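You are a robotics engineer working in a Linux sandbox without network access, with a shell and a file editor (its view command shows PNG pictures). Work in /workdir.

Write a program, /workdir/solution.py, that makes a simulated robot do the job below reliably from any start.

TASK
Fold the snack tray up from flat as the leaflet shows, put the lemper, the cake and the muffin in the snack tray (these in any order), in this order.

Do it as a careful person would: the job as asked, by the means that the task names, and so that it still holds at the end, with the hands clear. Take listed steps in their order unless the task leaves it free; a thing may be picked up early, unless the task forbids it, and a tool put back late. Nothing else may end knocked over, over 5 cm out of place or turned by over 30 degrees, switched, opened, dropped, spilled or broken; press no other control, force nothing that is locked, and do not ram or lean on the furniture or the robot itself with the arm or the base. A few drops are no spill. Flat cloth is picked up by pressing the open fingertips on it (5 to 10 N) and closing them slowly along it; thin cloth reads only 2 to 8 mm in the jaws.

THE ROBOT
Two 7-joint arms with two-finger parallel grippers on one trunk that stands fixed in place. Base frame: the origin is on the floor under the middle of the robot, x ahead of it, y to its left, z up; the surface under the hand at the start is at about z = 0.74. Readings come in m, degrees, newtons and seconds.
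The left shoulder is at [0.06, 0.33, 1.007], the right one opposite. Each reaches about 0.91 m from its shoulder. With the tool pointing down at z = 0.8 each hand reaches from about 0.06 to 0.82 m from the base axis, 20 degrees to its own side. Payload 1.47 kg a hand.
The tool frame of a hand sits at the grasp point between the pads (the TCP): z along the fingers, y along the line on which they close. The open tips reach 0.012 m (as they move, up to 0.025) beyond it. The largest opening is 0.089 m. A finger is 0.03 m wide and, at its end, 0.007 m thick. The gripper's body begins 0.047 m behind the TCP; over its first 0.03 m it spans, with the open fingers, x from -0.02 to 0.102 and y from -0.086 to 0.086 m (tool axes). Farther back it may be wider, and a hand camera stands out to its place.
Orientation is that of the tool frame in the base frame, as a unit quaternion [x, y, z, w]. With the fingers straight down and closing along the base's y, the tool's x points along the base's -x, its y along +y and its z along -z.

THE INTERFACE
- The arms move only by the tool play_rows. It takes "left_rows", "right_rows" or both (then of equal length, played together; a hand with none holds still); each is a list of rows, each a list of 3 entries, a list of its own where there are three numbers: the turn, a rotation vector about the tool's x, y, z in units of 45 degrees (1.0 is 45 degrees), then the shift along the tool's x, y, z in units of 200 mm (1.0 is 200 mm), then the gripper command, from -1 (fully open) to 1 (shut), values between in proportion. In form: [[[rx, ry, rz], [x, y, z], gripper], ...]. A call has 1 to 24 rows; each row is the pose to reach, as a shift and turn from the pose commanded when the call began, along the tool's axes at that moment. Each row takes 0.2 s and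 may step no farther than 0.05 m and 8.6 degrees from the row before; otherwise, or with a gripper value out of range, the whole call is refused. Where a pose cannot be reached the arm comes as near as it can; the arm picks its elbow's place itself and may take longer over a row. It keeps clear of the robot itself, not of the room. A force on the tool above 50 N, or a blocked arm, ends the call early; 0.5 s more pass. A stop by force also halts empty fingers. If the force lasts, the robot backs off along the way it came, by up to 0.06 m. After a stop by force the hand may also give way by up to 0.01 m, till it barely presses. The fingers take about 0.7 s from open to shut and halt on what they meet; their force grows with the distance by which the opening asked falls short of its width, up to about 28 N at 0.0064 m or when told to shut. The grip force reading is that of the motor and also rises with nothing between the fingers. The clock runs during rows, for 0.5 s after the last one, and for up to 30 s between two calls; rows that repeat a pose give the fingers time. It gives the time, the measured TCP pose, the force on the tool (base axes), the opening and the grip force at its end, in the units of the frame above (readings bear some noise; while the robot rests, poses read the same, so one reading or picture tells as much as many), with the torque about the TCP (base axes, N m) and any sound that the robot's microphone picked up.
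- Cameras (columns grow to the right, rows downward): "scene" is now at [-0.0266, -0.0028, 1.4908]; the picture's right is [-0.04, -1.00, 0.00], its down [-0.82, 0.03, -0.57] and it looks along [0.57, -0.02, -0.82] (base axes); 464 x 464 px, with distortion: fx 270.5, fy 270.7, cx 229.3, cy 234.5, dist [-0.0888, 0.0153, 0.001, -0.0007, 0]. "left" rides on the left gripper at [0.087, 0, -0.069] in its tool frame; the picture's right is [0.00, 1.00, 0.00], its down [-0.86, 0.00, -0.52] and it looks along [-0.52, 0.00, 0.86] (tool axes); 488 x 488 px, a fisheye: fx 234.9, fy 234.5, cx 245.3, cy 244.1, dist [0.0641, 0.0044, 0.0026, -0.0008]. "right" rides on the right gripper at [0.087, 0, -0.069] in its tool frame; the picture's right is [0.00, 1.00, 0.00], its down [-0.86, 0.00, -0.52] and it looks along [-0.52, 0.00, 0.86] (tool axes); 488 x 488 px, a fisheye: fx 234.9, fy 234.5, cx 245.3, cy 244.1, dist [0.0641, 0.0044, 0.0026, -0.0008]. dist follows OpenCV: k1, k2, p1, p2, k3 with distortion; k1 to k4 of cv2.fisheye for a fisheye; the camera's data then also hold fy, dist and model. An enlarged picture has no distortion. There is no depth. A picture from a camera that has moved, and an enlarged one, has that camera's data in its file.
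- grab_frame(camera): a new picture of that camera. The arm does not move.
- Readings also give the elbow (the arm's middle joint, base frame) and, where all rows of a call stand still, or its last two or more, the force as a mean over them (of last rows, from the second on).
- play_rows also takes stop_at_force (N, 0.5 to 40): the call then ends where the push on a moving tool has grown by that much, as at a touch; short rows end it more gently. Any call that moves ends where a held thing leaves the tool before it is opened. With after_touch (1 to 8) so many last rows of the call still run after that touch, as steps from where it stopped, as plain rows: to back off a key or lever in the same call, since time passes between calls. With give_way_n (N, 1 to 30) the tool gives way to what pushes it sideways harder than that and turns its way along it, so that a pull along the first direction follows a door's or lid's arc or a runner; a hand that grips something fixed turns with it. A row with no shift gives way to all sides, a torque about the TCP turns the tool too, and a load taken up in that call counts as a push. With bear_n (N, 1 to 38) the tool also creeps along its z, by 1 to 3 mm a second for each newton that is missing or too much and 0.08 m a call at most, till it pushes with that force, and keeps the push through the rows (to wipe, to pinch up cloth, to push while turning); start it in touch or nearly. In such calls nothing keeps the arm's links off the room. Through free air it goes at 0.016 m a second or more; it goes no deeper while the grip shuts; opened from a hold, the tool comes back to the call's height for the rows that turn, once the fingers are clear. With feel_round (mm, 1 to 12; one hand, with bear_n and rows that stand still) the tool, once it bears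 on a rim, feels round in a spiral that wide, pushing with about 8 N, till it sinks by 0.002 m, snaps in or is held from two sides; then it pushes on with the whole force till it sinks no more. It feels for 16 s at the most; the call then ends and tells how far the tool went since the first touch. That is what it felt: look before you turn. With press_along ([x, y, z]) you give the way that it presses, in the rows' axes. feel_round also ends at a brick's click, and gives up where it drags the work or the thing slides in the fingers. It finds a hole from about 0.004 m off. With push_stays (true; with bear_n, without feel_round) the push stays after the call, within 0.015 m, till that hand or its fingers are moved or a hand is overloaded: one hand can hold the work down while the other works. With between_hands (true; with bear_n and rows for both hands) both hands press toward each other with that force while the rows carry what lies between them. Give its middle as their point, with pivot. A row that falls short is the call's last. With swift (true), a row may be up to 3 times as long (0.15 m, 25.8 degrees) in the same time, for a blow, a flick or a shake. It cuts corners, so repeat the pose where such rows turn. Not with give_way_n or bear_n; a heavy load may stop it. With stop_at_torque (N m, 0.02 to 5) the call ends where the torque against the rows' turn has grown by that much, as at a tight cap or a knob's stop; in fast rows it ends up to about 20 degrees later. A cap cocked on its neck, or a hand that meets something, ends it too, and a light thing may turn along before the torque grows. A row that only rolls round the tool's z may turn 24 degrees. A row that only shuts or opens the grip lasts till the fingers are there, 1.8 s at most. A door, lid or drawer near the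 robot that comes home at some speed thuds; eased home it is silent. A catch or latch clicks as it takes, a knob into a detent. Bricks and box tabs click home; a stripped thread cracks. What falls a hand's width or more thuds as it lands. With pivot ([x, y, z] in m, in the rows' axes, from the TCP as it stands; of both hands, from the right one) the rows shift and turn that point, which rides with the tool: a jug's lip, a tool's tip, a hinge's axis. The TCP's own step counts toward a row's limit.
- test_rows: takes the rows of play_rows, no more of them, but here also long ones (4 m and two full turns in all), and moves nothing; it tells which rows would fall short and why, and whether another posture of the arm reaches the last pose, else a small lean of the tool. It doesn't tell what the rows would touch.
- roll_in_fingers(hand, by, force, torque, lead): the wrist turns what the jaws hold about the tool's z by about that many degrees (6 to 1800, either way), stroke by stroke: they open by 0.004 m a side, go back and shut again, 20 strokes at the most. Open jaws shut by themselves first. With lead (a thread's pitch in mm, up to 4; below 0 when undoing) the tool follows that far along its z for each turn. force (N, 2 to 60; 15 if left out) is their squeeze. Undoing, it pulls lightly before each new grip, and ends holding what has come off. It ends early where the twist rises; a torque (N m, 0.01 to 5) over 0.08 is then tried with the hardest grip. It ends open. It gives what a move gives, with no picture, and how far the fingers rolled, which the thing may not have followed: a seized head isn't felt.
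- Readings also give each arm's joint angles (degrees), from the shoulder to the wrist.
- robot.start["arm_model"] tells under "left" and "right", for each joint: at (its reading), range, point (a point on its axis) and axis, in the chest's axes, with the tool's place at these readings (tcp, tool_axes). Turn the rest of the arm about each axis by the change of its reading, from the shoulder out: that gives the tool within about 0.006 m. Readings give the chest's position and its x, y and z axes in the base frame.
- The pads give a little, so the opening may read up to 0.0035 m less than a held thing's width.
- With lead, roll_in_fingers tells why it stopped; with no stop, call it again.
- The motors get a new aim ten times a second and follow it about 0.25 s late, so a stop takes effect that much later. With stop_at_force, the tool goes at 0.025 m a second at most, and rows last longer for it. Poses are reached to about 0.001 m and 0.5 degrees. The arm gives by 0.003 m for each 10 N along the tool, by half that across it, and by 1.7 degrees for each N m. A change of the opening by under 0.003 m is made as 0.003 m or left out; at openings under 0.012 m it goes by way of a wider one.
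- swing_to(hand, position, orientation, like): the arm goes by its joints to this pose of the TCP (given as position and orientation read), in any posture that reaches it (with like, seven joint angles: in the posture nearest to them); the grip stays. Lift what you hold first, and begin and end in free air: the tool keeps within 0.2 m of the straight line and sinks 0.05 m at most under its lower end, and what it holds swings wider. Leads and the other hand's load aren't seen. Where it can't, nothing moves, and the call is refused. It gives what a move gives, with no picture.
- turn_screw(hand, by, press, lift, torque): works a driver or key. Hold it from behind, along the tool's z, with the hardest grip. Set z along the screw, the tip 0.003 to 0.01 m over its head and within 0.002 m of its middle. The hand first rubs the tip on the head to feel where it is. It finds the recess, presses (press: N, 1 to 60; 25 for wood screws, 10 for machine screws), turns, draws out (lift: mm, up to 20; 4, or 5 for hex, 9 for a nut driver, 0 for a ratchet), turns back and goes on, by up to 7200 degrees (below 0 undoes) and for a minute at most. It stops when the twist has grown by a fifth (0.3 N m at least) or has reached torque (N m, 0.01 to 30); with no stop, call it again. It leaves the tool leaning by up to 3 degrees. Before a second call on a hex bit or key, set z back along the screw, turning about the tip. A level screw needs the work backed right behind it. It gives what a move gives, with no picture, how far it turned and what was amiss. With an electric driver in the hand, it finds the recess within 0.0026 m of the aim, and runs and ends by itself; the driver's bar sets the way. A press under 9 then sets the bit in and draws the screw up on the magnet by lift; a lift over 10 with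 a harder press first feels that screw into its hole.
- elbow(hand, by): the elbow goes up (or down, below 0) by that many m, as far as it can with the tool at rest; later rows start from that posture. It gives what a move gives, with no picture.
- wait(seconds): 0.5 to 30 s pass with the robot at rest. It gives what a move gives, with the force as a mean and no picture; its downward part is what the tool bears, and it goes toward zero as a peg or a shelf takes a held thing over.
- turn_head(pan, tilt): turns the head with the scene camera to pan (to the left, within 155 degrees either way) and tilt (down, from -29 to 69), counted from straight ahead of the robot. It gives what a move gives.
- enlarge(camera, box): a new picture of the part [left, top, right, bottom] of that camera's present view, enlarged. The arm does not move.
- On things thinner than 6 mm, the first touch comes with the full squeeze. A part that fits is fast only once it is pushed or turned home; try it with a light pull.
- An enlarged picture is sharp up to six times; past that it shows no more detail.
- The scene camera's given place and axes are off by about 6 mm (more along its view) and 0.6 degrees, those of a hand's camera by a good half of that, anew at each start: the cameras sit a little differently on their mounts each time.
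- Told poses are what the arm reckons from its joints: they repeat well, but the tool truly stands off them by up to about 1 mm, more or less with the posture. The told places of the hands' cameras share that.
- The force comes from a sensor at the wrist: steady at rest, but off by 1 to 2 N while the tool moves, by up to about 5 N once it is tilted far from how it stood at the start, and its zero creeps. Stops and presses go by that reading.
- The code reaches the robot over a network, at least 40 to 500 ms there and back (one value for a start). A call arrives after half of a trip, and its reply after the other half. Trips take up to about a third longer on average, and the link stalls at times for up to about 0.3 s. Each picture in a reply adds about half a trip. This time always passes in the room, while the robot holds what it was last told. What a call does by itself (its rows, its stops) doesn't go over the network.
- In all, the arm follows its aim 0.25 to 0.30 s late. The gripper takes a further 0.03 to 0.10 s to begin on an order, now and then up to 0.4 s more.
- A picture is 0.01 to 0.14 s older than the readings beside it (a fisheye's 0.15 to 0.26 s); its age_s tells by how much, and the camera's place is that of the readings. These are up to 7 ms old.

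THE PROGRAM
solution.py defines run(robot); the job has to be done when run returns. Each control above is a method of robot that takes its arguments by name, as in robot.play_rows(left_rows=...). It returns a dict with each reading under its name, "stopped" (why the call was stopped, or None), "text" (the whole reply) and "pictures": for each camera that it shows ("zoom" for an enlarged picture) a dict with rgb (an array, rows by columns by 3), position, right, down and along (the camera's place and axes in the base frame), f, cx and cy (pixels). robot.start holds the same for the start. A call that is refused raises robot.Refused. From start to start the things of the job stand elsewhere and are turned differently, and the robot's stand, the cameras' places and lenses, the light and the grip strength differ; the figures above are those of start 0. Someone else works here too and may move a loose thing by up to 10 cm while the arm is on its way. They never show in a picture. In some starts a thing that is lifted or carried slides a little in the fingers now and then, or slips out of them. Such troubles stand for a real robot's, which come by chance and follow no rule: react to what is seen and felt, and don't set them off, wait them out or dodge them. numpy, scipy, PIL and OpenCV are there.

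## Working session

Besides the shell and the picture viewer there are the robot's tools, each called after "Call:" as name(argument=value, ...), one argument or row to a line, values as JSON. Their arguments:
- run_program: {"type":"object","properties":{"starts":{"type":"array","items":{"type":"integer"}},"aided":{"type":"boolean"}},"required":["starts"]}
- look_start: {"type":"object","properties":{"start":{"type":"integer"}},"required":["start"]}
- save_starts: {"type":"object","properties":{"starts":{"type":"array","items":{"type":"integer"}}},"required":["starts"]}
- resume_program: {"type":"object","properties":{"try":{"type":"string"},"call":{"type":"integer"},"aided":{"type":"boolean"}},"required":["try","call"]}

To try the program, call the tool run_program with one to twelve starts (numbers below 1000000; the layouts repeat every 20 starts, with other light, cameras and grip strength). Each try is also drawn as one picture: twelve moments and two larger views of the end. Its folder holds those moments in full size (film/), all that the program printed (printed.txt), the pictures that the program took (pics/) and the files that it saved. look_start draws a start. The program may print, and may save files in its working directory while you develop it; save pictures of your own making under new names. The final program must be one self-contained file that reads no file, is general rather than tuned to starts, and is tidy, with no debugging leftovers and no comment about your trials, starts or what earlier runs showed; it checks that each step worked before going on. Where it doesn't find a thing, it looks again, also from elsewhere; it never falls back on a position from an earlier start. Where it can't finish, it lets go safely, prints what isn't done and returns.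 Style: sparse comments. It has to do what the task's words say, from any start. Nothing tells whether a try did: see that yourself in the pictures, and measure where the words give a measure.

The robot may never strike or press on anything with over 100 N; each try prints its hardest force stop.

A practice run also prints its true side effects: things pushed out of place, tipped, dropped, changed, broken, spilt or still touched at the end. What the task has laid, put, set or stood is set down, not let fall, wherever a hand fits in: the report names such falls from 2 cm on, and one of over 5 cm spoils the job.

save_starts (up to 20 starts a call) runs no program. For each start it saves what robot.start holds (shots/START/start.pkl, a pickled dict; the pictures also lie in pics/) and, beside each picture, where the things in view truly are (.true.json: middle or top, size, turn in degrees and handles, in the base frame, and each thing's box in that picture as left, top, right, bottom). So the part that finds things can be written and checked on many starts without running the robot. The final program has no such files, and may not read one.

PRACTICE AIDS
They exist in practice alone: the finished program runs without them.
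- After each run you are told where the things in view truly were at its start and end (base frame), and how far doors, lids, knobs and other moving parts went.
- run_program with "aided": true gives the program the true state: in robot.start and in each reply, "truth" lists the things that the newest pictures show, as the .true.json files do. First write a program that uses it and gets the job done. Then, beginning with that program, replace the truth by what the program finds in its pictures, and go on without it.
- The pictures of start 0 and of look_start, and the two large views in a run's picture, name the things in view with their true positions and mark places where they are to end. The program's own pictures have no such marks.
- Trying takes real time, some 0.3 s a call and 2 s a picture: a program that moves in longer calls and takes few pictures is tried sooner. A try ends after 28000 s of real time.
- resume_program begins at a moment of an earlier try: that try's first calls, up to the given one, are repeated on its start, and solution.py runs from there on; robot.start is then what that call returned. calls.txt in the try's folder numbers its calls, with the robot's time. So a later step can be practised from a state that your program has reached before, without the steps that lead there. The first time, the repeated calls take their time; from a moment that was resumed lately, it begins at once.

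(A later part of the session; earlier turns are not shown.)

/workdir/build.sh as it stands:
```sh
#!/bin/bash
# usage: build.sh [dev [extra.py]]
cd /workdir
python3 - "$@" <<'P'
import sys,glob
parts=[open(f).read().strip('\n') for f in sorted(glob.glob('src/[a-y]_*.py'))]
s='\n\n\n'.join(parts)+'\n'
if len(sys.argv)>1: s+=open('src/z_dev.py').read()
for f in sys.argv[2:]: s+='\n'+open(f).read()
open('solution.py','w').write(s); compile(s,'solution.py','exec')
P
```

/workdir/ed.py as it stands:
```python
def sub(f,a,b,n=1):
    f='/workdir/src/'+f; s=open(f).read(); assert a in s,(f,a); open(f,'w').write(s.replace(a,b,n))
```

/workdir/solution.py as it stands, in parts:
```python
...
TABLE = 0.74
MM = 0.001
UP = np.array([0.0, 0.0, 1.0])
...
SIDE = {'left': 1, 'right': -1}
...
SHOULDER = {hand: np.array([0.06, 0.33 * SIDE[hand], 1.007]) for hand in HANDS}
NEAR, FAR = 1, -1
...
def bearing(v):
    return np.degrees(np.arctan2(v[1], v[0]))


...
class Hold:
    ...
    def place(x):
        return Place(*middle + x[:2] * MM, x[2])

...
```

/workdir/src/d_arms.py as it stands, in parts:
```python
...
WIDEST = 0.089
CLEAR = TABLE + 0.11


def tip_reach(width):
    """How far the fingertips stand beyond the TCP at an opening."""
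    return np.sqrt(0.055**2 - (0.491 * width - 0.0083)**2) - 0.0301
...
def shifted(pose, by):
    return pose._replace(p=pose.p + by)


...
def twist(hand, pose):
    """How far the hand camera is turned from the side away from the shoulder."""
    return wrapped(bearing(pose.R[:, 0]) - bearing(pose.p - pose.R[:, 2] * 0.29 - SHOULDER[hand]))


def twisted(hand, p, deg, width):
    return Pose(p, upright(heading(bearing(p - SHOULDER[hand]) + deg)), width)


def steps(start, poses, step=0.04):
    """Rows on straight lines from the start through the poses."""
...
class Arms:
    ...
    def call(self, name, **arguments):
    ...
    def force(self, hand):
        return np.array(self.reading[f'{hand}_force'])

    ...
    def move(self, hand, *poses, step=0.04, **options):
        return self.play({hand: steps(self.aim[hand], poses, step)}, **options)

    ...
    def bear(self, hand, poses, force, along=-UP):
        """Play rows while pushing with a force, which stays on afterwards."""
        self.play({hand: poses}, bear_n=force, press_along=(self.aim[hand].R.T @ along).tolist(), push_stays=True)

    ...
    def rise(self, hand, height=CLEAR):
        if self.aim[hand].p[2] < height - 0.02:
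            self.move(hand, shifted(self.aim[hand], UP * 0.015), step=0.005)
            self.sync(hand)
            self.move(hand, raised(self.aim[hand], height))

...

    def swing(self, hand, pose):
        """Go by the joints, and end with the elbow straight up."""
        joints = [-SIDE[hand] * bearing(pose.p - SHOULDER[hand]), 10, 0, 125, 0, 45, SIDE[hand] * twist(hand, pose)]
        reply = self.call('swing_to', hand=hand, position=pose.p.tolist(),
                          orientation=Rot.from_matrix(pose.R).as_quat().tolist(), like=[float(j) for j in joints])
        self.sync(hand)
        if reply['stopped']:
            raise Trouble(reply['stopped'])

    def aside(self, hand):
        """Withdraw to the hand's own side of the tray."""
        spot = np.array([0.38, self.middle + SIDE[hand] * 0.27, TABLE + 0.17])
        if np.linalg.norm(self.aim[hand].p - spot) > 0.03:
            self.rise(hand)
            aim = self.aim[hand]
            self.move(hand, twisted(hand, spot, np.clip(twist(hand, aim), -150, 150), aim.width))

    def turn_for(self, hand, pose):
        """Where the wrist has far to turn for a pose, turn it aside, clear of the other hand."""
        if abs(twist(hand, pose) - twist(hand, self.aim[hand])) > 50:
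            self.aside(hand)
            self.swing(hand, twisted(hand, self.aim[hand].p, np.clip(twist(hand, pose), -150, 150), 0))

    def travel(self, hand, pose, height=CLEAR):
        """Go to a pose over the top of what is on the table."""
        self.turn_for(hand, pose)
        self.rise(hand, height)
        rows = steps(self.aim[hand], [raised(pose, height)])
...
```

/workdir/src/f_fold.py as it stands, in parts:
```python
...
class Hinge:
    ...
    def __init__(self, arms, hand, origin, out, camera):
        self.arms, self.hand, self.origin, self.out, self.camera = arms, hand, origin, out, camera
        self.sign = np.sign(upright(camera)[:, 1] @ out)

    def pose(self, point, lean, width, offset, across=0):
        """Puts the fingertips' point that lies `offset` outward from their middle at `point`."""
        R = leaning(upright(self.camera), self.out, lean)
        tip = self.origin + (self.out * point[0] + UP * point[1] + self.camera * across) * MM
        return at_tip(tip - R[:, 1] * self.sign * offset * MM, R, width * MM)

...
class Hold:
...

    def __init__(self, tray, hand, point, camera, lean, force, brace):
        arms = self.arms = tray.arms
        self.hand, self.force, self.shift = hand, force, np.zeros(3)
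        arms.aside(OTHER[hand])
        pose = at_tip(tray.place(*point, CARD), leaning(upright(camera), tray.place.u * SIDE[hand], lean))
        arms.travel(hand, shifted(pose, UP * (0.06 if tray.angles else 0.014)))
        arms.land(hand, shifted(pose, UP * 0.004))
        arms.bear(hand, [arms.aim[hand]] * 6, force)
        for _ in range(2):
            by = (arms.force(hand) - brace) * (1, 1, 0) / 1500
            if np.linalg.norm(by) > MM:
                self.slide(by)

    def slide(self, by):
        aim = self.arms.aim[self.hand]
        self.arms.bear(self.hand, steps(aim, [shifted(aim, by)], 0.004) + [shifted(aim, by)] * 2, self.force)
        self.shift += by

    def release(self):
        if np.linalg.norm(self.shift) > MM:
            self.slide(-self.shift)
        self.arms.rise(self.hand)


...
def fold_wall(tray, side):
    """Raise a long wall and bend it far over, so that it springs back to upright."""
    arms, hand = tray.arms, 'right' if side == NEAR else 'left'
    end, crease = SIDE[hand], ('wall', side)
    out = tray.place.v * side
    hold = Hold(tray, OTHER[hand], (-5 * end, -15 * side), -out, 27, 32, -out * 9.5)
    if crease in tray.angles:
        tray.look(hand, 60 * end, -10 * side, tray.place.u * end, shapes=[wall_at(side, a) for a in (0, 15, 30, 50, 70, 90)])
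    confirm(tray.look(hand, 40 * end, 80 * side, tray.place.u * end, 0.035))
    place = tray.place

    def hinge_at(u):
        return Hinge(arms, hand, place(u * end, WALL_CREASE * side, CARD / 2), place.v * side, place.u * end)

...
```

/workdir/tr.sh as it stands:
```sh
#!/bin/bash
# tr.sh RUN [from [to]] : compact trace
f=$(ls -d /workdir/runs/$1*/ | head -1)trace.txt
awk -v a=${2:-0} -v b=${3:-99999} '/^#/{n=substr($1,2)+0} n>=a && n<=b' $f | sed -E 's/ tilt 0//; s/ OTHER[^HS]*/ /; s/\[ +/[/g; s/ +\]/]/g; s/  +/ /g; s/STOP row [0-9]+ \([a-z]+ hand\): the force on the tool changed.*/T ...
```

```bash
cd /workdir && ./tr.sh 059_start19 0 90 | cut -c1-260; cat kin.py | head -60
```

```text
#2 3.9 work.prepare.survey.swing L [281.7 -34.9 267.7] w88.7 F[0.3,0.0,0.0] q[-31,-24,-1,132,-1,72,-59] | [0.466 0.257 119.] W 0/0 L 0/0 0/0/0 R 0/0 0/0/-0
#3 6.5 work.prepare.survey.swing R [-627.9 469.6 267.9] w88.7 F[0.0,0.0,0.3] q[-30,-24,-2,131,-1,73,-59] | [0.466 0.257 119.] W 0/0 L 0/0 0/0/0 R 0/0 0/0/-0
#4 7.8 work.prepare.survey | [0.466 0.257 119.] W 0/0 L 0/0 0/0/0 R 0/0 0/0/-0
 FIT @6 err [-5.7 -7.6] 0.6 agree 0.97 moved 0.9 seen W 0/0 L 0/0 0/0/0 R 0/0 0/0/0 | [0.466 0.257 119.] W 0/0 L 0/0 0/0/0 R 0/0 0/0/-0
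#7 12.7 work.prepare.survey.look.travel L [-5.2 -8.3 106.1] w0.0 F[0.0,-0.2,0.1] q[-10,-1,20,136,0,46,-50] | [0.466 0.257 119.] W 0/0 L 0/0 0/0/0 R 0/0 0/0/-0
 FIT @9 err [2. 5.] -0.4 agree 0.99 moved 16.3 seen W 0/0 L 0/0 0/0/0 R 0/0 0/0/0 | [0.466 0.257 119.] W 0/0 L 0/0 0/0/0 R 0/0 0/0/-0
#10 17.4 work.prepare.shift_blank.drag_blank.travel L [1.6 5.7 17.5] w60.1 F[0.1,-0.1,0.1] q[-9,10,18,142,-6,29,-46] | [0.466 0.257 119.] W 0/0 L 0/0 0/0/0 R 0/0 0/0/-0
#11 19.7 work.prepare.shift_blank.drag_blank.land.lower L [1.2 5.3 3.] w60.1 F[-0.2,-0.1,1.1] q[-8,12,18,142,-8,27,-45] | [0.466 0.257 119.] W 0/0 L 0/0 0/0/0 R 0/0 0/0/0 TOUCH
#12 22.2 work.prepare.shift_blank.drag_blank.bear L [16.1 9.2 2.9] w60.5 F[0.3,-2.6,7.0] q[-13,7,17,150,-5,24,-54] | [0.445 0.291 119.] W 0/0 L 0/0 0/0/0 R 0/0 0/0/-0
#13 23.5 work.prepare.shift_blank.drag_blank.look.travel.rise L [18. 10.8 14.1] w60.1 F[-0.2,-0.1,0.2] q[-13,4,17,150,-3,26,-55] | [0.445 0.291 119.] W 0/0 L 0/0 0/0/0 R 0/0 0/0/-0
#14 24.7 work.prepare.shift_blank.drag_blank.look.travel.rise L [17.8 10.2 89.9] w60.1 F[0.1,-0.1,0.1] q[-13,-9,17,147,4,41,-60] | [0.445 0.291 119.] W 0/0 L 0/0 0/0/0 R 0/0 0/0/-0
#15 26.1 work.prepare.shift_blank.drag_blank.look.travel L [-0.1 7.1 106.1] w0.0 F[0.1,-0.1,0.0] q[-12,-9,18,144,4,45,-58] | [0.445 0.291 119.] W 0/0 L 0/0 0/0/0 R 0/0 0/0/-0
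 FIT @17 err [1.5 5.4] -0.4 agree 0.98 moved 2.5 seen W 0/0 L 0/0 0/0/0 R 0/0 0/0/0 | [0.445 0.291 119.] W 0/0 L 0/0 0/0/0 R 0/0 0/0/-0
#18 29.8 work.prepare.shift_blank.drag_blank.travel L [1.9 6. 16.9] w60.1 F[-0.2,-0.2,0.2] q[-12,6,17,147,-3,28,-53] | [0.445 0.291 119.] W 0/0 L 0/0 0/0/0 R 0/0 0/0/-0
#19 32.0 work.prepare.shift_blank.drag_blank.land.lower L [1.8 5.3 3.1] w60.1 F[-0.1,-0.2,0.9] q[-12,8,17,147,-5,25,-52] | [0.445 0.291 119.] W 0/0 L 0/0 0/0/0 R 0/0 0/0/0 TOUCH
#20 33.6 work.prepare.shift_blank.drag_blank.bear L [6.1 6.6 2.9] w60.5 F[1.3,-1.4,3.8] q[-13,7,16,150,-4,24,-54] | [0.438 0.299 119.] W 0/0 L 0/0 0/0/0 R 0/0 0/0/-0
#21 34.9 work.prepare.shift_blank.drag_blank.look.travel.rise L [7.2 8.8 14.9] w60.1 F[-0.1,0.0,-0.1] q[-13,4,17,150,-2,26,-56] | [0.438 0.3 119.] W 0/0 L 0/0 0/0/0 R 0/0 0/0/-0
#22 36.0 work.prepare.shift_blank.drag_blank.look.travel.rise L [7. 9. 89.4] w60.1 F[-0.2,0.0,-0.1] q[-12,-9,17,147,4,41,-60] | [0.438 0.3 119.] W 0/0 L 0/0 0/0/0 R 0/0 0/0/-0
#23 37.4 work.prepare.shift_blank.drag_blank.look.travel L [1.5 6.1 105.6] w0.0 F[0.0,-0.1,-0.1] q[-12,-10,17,145,4,45,-60] | [0.438 0.3 119.] W 0/0 L 0/0 0/0/0 R 0/0 0/0/-0
 FIT @25 err [1.6 5.1] -0.4 agree 0.95 moved 1.4 seen W 0/0 L 0/0 0/0/0 R 0/0 0/0/0 | [0.438 0.3 119.] W 0/0 L 0/0 0/0/0 R 0/0 0/0/-0
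#26 40.6 work.prepare.shift_blank.travel L [176.6 -77.5 89.6] w13.9 F[0.1,-0.2,-0.2] q[-24,-4,0,142,0,42,-86] | [0.438 0.3 119.] W 0/0 L 0/0 0/0/0 R 0/0 0/0/-0
#27 45.1 work.prepare.shift_blank.travel R [-173.1 88.6 89.6] w13.6 F[-0.1,0.4,0.3] q[20,33,35,98,-22,56,-56] | [0.438 0.3 119.] W 0/0 L 0/0 0/0/0 R 0/0 0/0/-0
 FIT @31 err [0. 3.7] 1.0 agree 0.90 moved 4.2 seen W 0/0 L 0/0 0/0/0 R 0/0 0/0/0 | [0.438 0.3 119.] W 0/0 L 0/0 0/0/0 R 0/0 0/0/-0
#32 49.7 work.prepare.shift_blank L [176. -75.6 14.2] w13.9 F[0.3,0.1,0.2] q[-24,7,-1,145,0,28,-84] | [0.438 0.3 119.] W 0/0 L 0/0 0/0/0 R 0/0 0/0/-0
#33 51.9 work.prepare.shift_blank.land.lower L [176. -76.1 -0.2] w13.9 F[0.1,-0.2,0.2] q[-24,10,-1,145,0,26,-84] | [0.438 0.3 119.] W 0/0 L 0/0 0/0/0 R 0/0 0/0/0 TOUCH
#34 53.6 work.prepare.shift_blank R [-176.1 83. 14.] w13.6 F[0.1,0.3,0.3] q[22,40,31,98,-26,48,-55] | [0.438 0.3 119.] W 0/0 L 0/0 0/0/0 R 0/0 0/0/-0
#35 55.7 work.prepare.shift_blank.land.lower R [-176.3 82.4 1.] w13.6 F[-0.1,0.0,0.8] q[22,42,30,98,-27,47,-55] | [0.438 0.3 119.] W 0/0 L 0/0 0/0/0 R 0/0 0/0/0 TOUCH
#36 61.2 work.prepare.shift_blank L [162.2 -81.7 -0.1] w13.9 F[0.2,1.7,2.4] q[-25,25,6,121,-5,34,-108] R [-161.2 71.5 1.] w13.6 F[0.9,0.9,3.0] q[37,41,24,97,-22,47,-16] | [0.453 0.33 89.] W 0/0 L 0/0 0/0/0 R 0/0 0/0/0
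#37 63.1 work.prepare.shift_blank L [164.9 -85.5 -0.1] w13.9 F[-1.3,-2.1,4.0] q[-24,23,9,124,-5,33,-111] R [-170. 82.1 0.9] w13.6 F[0.3,-0.1,0.4] q[38,33,25,111,-20,40,-6] | [0.425 0.303 83.] W 0/0 L 0/0 0/0/0 R 0/0 0/0/0
#38 64.4 work.prepare.shift_blank L [170.1 -86.7 88.8] w13.9 F[-0.5,0.4,-0.3] q[-25,12,10,122,-3,46,-112] R [-168.3 79.3 89.1] w13.6 F[0.1,0.0,0.0] q[35,24,29,108,-15,52,-10] | [0.425 0.303 83.] W 0/0 L 0/0 0/0/0 R 0/0 0/0/0
 FIT @42 err [-0.1 3.2] 1.0 agree 1.00 moved 11.6 seen W 0/0 L 0/0 0/0/0 R 0/0 0/0/0 | [0.425 0.303 83.] W 0/0 L 0/0 0/0/0 R 0/0 0/0/0
#43 69.1 work.prepare.calibrate.aside L [261.4 77.7 145.4] w13.9 F[0.1,0.0,0.1] q[-36,-9,-1,137,-1,52,-114] | [0.425 0.303 83.] W 0/0 L 0/0 0/0/0 R 0/0 0/0/0
#44 70.6 work.prepare.calibrate.aside R [-273.9 11.8 145.3] w13.6 F[0.0,0.2,0.1] q[23,7,26,120,-4,54,-18] | [0.425 0.303 83.] W 0/0 L 0/0 0/0/0 R 0/0 0/0/0
#45 72.5 work.prepare.calibrate R [-48. 1.9 125.3] w0.0 F[-0.2,0.6,0.0] q[44,47,25,66,-20,67,-16] | [0.425 0.303 83.] W 0/0 L 0/0 0/0/0 R 0/0 0/0/0
#48 77.0 work.prepare.calibrate R [-27.9 22.9 166.5] w0.0 F[-0.1,0.2,-0.3] q[56,47,10,56,-8,73,70] | [0.425 0.303 83.] W 0/0 L 0/0 0/0/0 R 0/0 0/0/0
#51 81.5 work.prepare.calibrate R [-7.8 2.8 104.7] w0.0 F[0.1,-0.1,0.0] q[62,57,-5,48,5,71,154] | [0.425 0.303 83.] W 0/0 L 0/0 0/0/0 R 0/0 0/0/0
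#54 85.0 work.prepare.calibrate.aside R [-274. 13.7 145.7] w0.0 F[0.1,-0.3,0.3] q[59,6,-11,120,1,54,149] | [0.425 0.303 83.] W 0/0 L 0/0 0/0/0 R 0/0 0/0/0
#55 87.6 work.prepare.calibrate L [50.4 4.7 126.9] w0.0 F[-0.2,0.3,0.1] q[-18,-14,14,145,4,49,-104] | [0.425 0.303 83.] W 0/0 L 0/0 0/0/0 R 0/0 0/0/0
#58 93.1 work.prepare.calibrate L [29. 22.9 165.9] w0.0 F[0.1,0.1,0.2] q[-31,-25,29,144,14,58,-18] | [0.425 0.303 83.] W 0/0 L 0/0 0/0/0 R 0/0 0/0/0
#61 97.5 work.prepare.calibrate L [9.3 4.5 105.3] w0.0 F[0.0,-0.2,0.1] q[-48,-19,51,146,20,48,71] | [0.425 0.303 83.] W 0/0 L 0/0 0/0/0 R 0/0 0/0/0
#64 101.8 work.prepare.calibrate.aside L [262.3 76. 146.] w0.0 F[0.0,0.1,-0.1] q[-72,-10,34,136,8,53,81] | [0.425 0.303 83.] W 0/0 L 0/0 0/0/0 R 0/0 0/0/0
 MOUNTS err [0.1 -0.3] 0.3 [0.4253 0.3031 83.2526] agree 0.97 {'left': [-4.11,-0.98,0.84,0.09,0.03,-0.5],'right': [1.12,-0.75,0.38,-0.02,0.09,0.19]}
#65 106.2 work.wall.__init__.travel.turn_for.swing L [263.2 77.6 145.4] w0.0 F[-0.1,-0.1,-0.2] q[-39,-9,1,136,0,52,-24] | [0.425 0.303 83.] W 0/0 L 0/0 0/0/0 R 0/0 0/0/0
#66 109.5 work.wall.__init__.travel L [4.7 -15.2 17.1] w0.0 F[0.0,-0.1,0.1] q[-20,11,11,140,36,43,-46] | [0.425 0.303 83.] W 0/0 L 0/0 0/0/0 R 0/0 0/0/0
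#67 111.7 work.wall.__init__.land.lower L [4.8 -14.4 4.9] w0.0 F[0.1,0.3,0.5] q[-20,13,11,140,37,41,-47] | [0.426 0.303 83.] W 0/0 L 0/0 0/0/0 R 0/0 0/0/0 TOUCH
#68 113.6 work.wall.__init__.bear L [4.9 -14.1 2.9] w0.0 F[-11.3,-1.6,32.1] q[-20,14,11,140,37,41,-48] | [0.426 0.303 83.] W 0/0 L 0/0 0/0/0 R 0/0 0/0/0
#69 115.5 work.wall.__init__.slide.bear L [4.5 -14.2 3.] w0.0 F[9.1,-4.9,32.8] q[-20,13,12,141,39,40,-50] | [0.426 0.303 83.] W 0/0 L 0/0 0/0/0 R 0/0 0/0/0
#70 116.8 work.wall.__init__.slide.bear L [4.6 -14.2 3.] w0.0 F[8.2,-1.3,32.9] q[-20,13,11,141,39,40,-49] | [0.426 0.303 83.] W 0/0 L 0/0 0/0/0 R 0/0 0/0/0
#71 118.9 work.wall.look.travel R [-40.8 79.7 106.7] w34.7 F[0.4,0.2,0.5] q[67,44,-4,68,3,67,161] | [0.425 0.303 83.] W 0/0 L 0/0 0/0/0 R 0/0 0/0/0 
 FIT @73 err [0.3 0.1] 0.3 agree 0.94 moved 0.5 seen W 0/0 L 0/0 0/0/0 R 0/0 0/0/0 | [0.425 0.303 83.] W 0/0 L 0/0 0/0/0 R 0/0 0/0/0
#74 122.0 work.wall.lift_edge.travel R [-20.4 88.8 90.3] w34.7 F[0.1,0.2,0.1] q[71,48,-6,65,-1,65,165] | [0.425 0.303 83.] W 0/0 L 0/0 0/0/0 R 0/0 0/0/0 SHORT arm can: row 1 (row 1: the arm would meet the other arm; short by 0.008 m and 1.0 degrees)
 PRINT Trouble with the near wall: the right arm fell short.
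#76 125.3 work.back_off.aside R [-272.9 12.7 145.9] w34.7 F[-0.4,0.0,-0.3] q[59,6,-10,119,2,54,149] | [0.425 0.303 83.] W 0/0 L 0/0 0/0/0 R 0/0 0/0/0 
#77 126.6 work.back_off.aside.rise L [4.9 -14. 4.4] w0.0 F[1.3,1.0,4.5] q[-20,11,11,142,39,40,-48] | [0.415 0.301 83.] W 0/0 L 0/0 0/0/0 R 0/0 0/0/0
#78 127.9 work.back_off.aside.rise L [4.2 -11.9 85.5] w0.0 F[-0.1,0.0,-0.5] q[-20,-2,10,142,33,53,-40] | [0.415 0.301 83.] W 0/0 L 0/0 0/0/0 R 0/0 0/0/0
#79 130.0 work.back_off.aside L [265.4 69. 143.1] w0.0 F[0.1,-0.2,0.1] q[-36,-8,-2,136,0,53,-23] | [0.415 0.301 83.] W 0/0 L 0/0 0/0/0 R 0/0 0/0/0
#80 131.4 work.prepare.survey L [209.8 81.7 253.6] w0.0 F[-0.3,-0.1,-0.1] q[-35,-24,2,132,1,72,-24] | [0.415 0.301 83.] W 0/0 L 0/0 0/0/0 R 0/0 0/0/0
#81 133.0 work.prepare.survey.swing L [210.8 81. 255.6] w0.0 F[0.0,0.2,-0.1] q[-30,-24,-2,131,-1,72,-59] | [0.415 0.301 83.] W 0/0 L 0/0 0/0/0 R 0/0 0/0/0
#82 136.7 work.prepare.survey R [-821.3 -44.1 255.7] w34.7 F[-0.1,0.1,0.1] q[10,-31,-35,131,-18,75,167] | [0.415 0.301 83.] W 0/0 L 0/0 0/0/0 R 0/0 0/0/0
#83 142.7 work.prepare.survey.swing R [-821.6 -45.6 256.2] w34.7 F[-0.1,-0.1,0.4] q[-30,-24,-2,131,-1,72,-59] | [0.415 0.301 83.] W 0/0 L 0/0 0/0/0 R 0/0 0/0/0
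#84 143.9 work.prepare.survey | [0.415 0.301 83.] W 0/0 L 0/0 0/0/0 R 0/0 0/0/0
 FIT @86 err [-2. -9.] 0.8 agree 0.98 moved 2.4 seen W 5/0 L 0/0 0/0/0 R 0/0 0/0/0 | [0.415 0.301 83.] W 0/0 L 0/0 0/0/0 R 0/0 0/0/0
#87 148.2 work.prepare.survey.look.travel L [-2.4 -9.4 105.3] w0.0 F[0.0,-0.1,-0.2] q[-4,-12,9,147,3,45,-93] | [0.415 0.301 83.] W 0/0 L 0/0 0/0/0 R 0/0 0/0/0
 FIT @89 err [-0.4 1.] 0.2 agree 1.00 moved 11.1 seen W 0/0 L 0/0 0/0/0 R 0/0 0/0/0 | [0.415 0.301 83.] W 0/0 L 0/0 0/0/0 R 0/0 0/0/0
#90 154.1 work.wall.__init__.aside R [-272.8 2.1 146.1] w34.7 F[0.2,-0.2,0.3] q[8,8,42,120,-6,55,-55] | [0.415 0.301 83.] W 0/0 L 0/0 0/0/0 R 0/0 0/0/0
exec(open('vt.py').read()); exec(open('src/d_arms.py').read())
S=pickle.load(open('shots/1/start.pkl','rb')); CH=np.array([0,0,1.0068])
def fk(hand,q):
    m=S['arm_model'][hand]; R=np.eye(3); t=np.zeros(3); pts=[]
    for a,p,q0,qq in zip(m['axis'],m['point'],m['at'],q):
        pts.append(R@np.array(p)+t+CH)
        r=rotation(a,qq-q0); t=R@(np.array(p)-r@np.array(p))+t; R=R@r
    return R@np.array(m['tcp'])+t+CH, R@np.array(m['tool_axes']).T, pts
def swivel(hand,pts):
    s,e,w=pts[0],pts[3],pts[5]; a=unit(w-s); side=unit(np.cross(UP,a)); up=np.cross(a,side)
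    return np.degrees(np.arctan2((e-s)@side,(e-s)@up))   # + : elbow to the left
def ik(hand,pose,sw):
    q0=np.array([-SIDE[hand]*bearing(pose.p-SHOULDER[hand]),20,0,115,0,40,SIDE[hand]*twist(hand,pose)])
    def f(q,s):
        p,R,pts=fk(hand,q); return np.r_[(p-pose.p)*10,Rot.from_matrix(R.T@pose.R).as_rotvec(),(swivel(hand,pts)-s)/60]
    q=q0
    for s in (sw/2,sw): q=least_squares(f,q,args=(s,),max_nfev=15).x
    return q
if __name__=='__main__':
    for q in ([18,14,18,142,43,14,-174],[34,19,4,132,7,24,-136],[96,34,-27,106,-8,39,175],[58,43,0,98,43,18,-156],[82,49,-12,79,3,52,172]):
        p,R,pts=fk('right',q); print(p,R[:,2].round(2),round(swivel('right',pts)),pts[3])
    def poses(P):
        return {'nearhook':at_tip(P(-15,95,3),leaning(upright(-P.u),P.v,7)),'nearknk':at_tip(P(-65,122,10),leaning(upright(-P.u),P.v,20)),
          'farhold':at_tip(P(-5,15,3),leaning(upright(P.v),-P.u,27)),'endhook':at_tip(P(-190,0,3),leaning(upright(P.v),-P.u,7)),'endknk':at_tip(P(-215,0,7),leaning(upright(P.v),-P.u,20)),
          'ear':at_tip(P(-122,115,12),upright(-P.u))}
    for xyw in ((0.43,0.27,100),(0.45,0.2,95),(0.45,0.1,90),(0.52,0.1,85),(0.52,0.2,90),(0.4,0.1,95)):
        print(xyw)
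        for n,ps in poses(Place(*xyw)).items():
            print('  ',n,round(twist('right',ps)),[int(ik('right',ps,sw)[6]) for sw in (-30,-15,0,15,30)])
```

```bash
cd /workdir && cat > p.py <<'E'
from ed import sub
sub('d_arms.py','''    def swing(self, hand, pose):
        """Go by the joints, and end with the elbow straight up."""
        joints = [-SIDE[hand] * bearing(pose.p - SHOULDER[hand]), 10, 0, 125, 0, 45, SIDE[hand] * twist(hand, pose)]
        reply = self.call('swing_to', hand=hand, position=pose.p.tolist(),
                          orientation=Rot.from_matrix(pose.R).as_quat().tolist(), like=[float(j) for j in joints])
''','''    def swing(self, hand, pose, elbow=ELBOW_UP):
        """Go by the joints, and end with the elbow in a given place."""
        joints = np.array(elbow, float)
        joints[[0, 6]] += -SIDE[hand] * bearing(pose.p - SHOULDER[hand]), SIDE[hand] * twist(hand, pose)
        reply = self.call('swing_to', hand=hand, position=pose.p.tolist(),
                          orientation=Rot.from_matrix(pose.R).as_quat().tolist(), like=joints.tolist())
''')
sub('d_arms.py','''CLEAR = TABLE + 0.11
''','''CLEAR = TABLE + 0.11
# Joint angles for a hand that points down straight ahead of its shoulder.
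ELBOW_UP = (0, 10, 0, 125, 0, 45, 0)
ELBOW_OUT = (80, -30, -72, 130, -37, 58, 30)
''')
sub('d_arms.py','''    def turn_for(self, hand, pose):
        """Where the wrist has far to turn for a pose, turn it aside, clear of the other hand."""
        if abs(twist(hand, pose) - twist(hand, self.aim[hand])) > 50:
            self.aside(hand)
            self.swing(hand, twisted(hand, self.aim[hand].p, np.clip(twist(hand, pose), -150, 150), 0))

    def travel(self, hand, pose, height=CLEAR):
        """Go to a pose over the top of what is on the table."""
        self.turn_for(hand, pose)
''','''    def turn_for(self, hand, pose, elbow=ELBOW_UP):
        """Set the wrist and the elbow for a pose, clear of the other hand."""
        self.aside(hand)
        self.swing(hand, twisted(hand, self.aim[hand].p, np.clip(twist(hand, pose), -150, 150), 0), elbow)

    def travel(self, hand, pose, height=CLEAR):
        """Go to a pose over the top of what is on the table."""
        if abs(twist(hand, pose) - twist(hand, self.aim[hand])) > 50:
            self.turn_for(hand, pose)
''')
sub('f_fold.py','''    def __init__(self, tray, hand, point, camera, lean, force, brace):''','''    def __init__(self, tray, hand, point, camera, lean, force, brace, elbow=ELBOW_UP):''')
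sub('f_fold.py','''        arms.travel(hand, shifted(pose, UP * (0.06 if tray.angles else 0.014)))
''','''        if elbow is ELBOW_OUT:
            arms.turn_for(hand, pose, elbow)
        arms.travel(hand, shifted(pose, UP * (0.06 if tray.angles else 0.014)))
''')
sub('f_fold.py','''        for _ in range(2):
            by = (arms.force(hand) - brace) * (1, 1, 0) / 1500
            if np.linalg.norm(by) > MM:
                self.slide(by)

    def slide(self, by):
        aim = self.arms.aim[self.hand]
        self.arms.bear(self.hand, steps(aim, [shifted(aim, by)], 0.004) + [shifted(aim, by)] * 2, self.force)
        self.shift += by

    def release(self):
        if np.linalg.norm(self.shift) > MM:
            self.slide(-self.shift)
        self.arms.rise(self.hand)
''','''        for _ in range(2):
            aim, by = arms.aim[hand], (arms.force(hand) - brace) * (1, 1, 0) / 1500
            if np.linalg.norm(by) > MM:
                arms.bear(hand, steps(aim, [shifted(aim, by)], 0.004) + [shifted(aim, by)] * 2, force)
                self.shift += by

    def release(self):
        """Take off the bracing together with the push, so that the tray stays put."""
        self.arms.move(self.hand, shifted(self.arms.aim[self.hand], UP * self.force / 3500 - self.shift), step=0.003)
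        self.arms.rise(self.hand)
''')
sub('f_fold.py','''-out, 27, 32, -out * 9.5)''','''-out, 27, 32, -out * 9.5,
                ELBOW_OUT if side == NEAR else ELBOW_UP)''')
E
python3 p.py && ./build.sh dev && grep -n "turn_for" solution.py
```

```text
654:    def turn_for(self, hand, pose, elbow=ELBOW_UP):
662:            self.turn_for(hand, pose)
906:            arms.turn_for(hand, pose, elbow)
```

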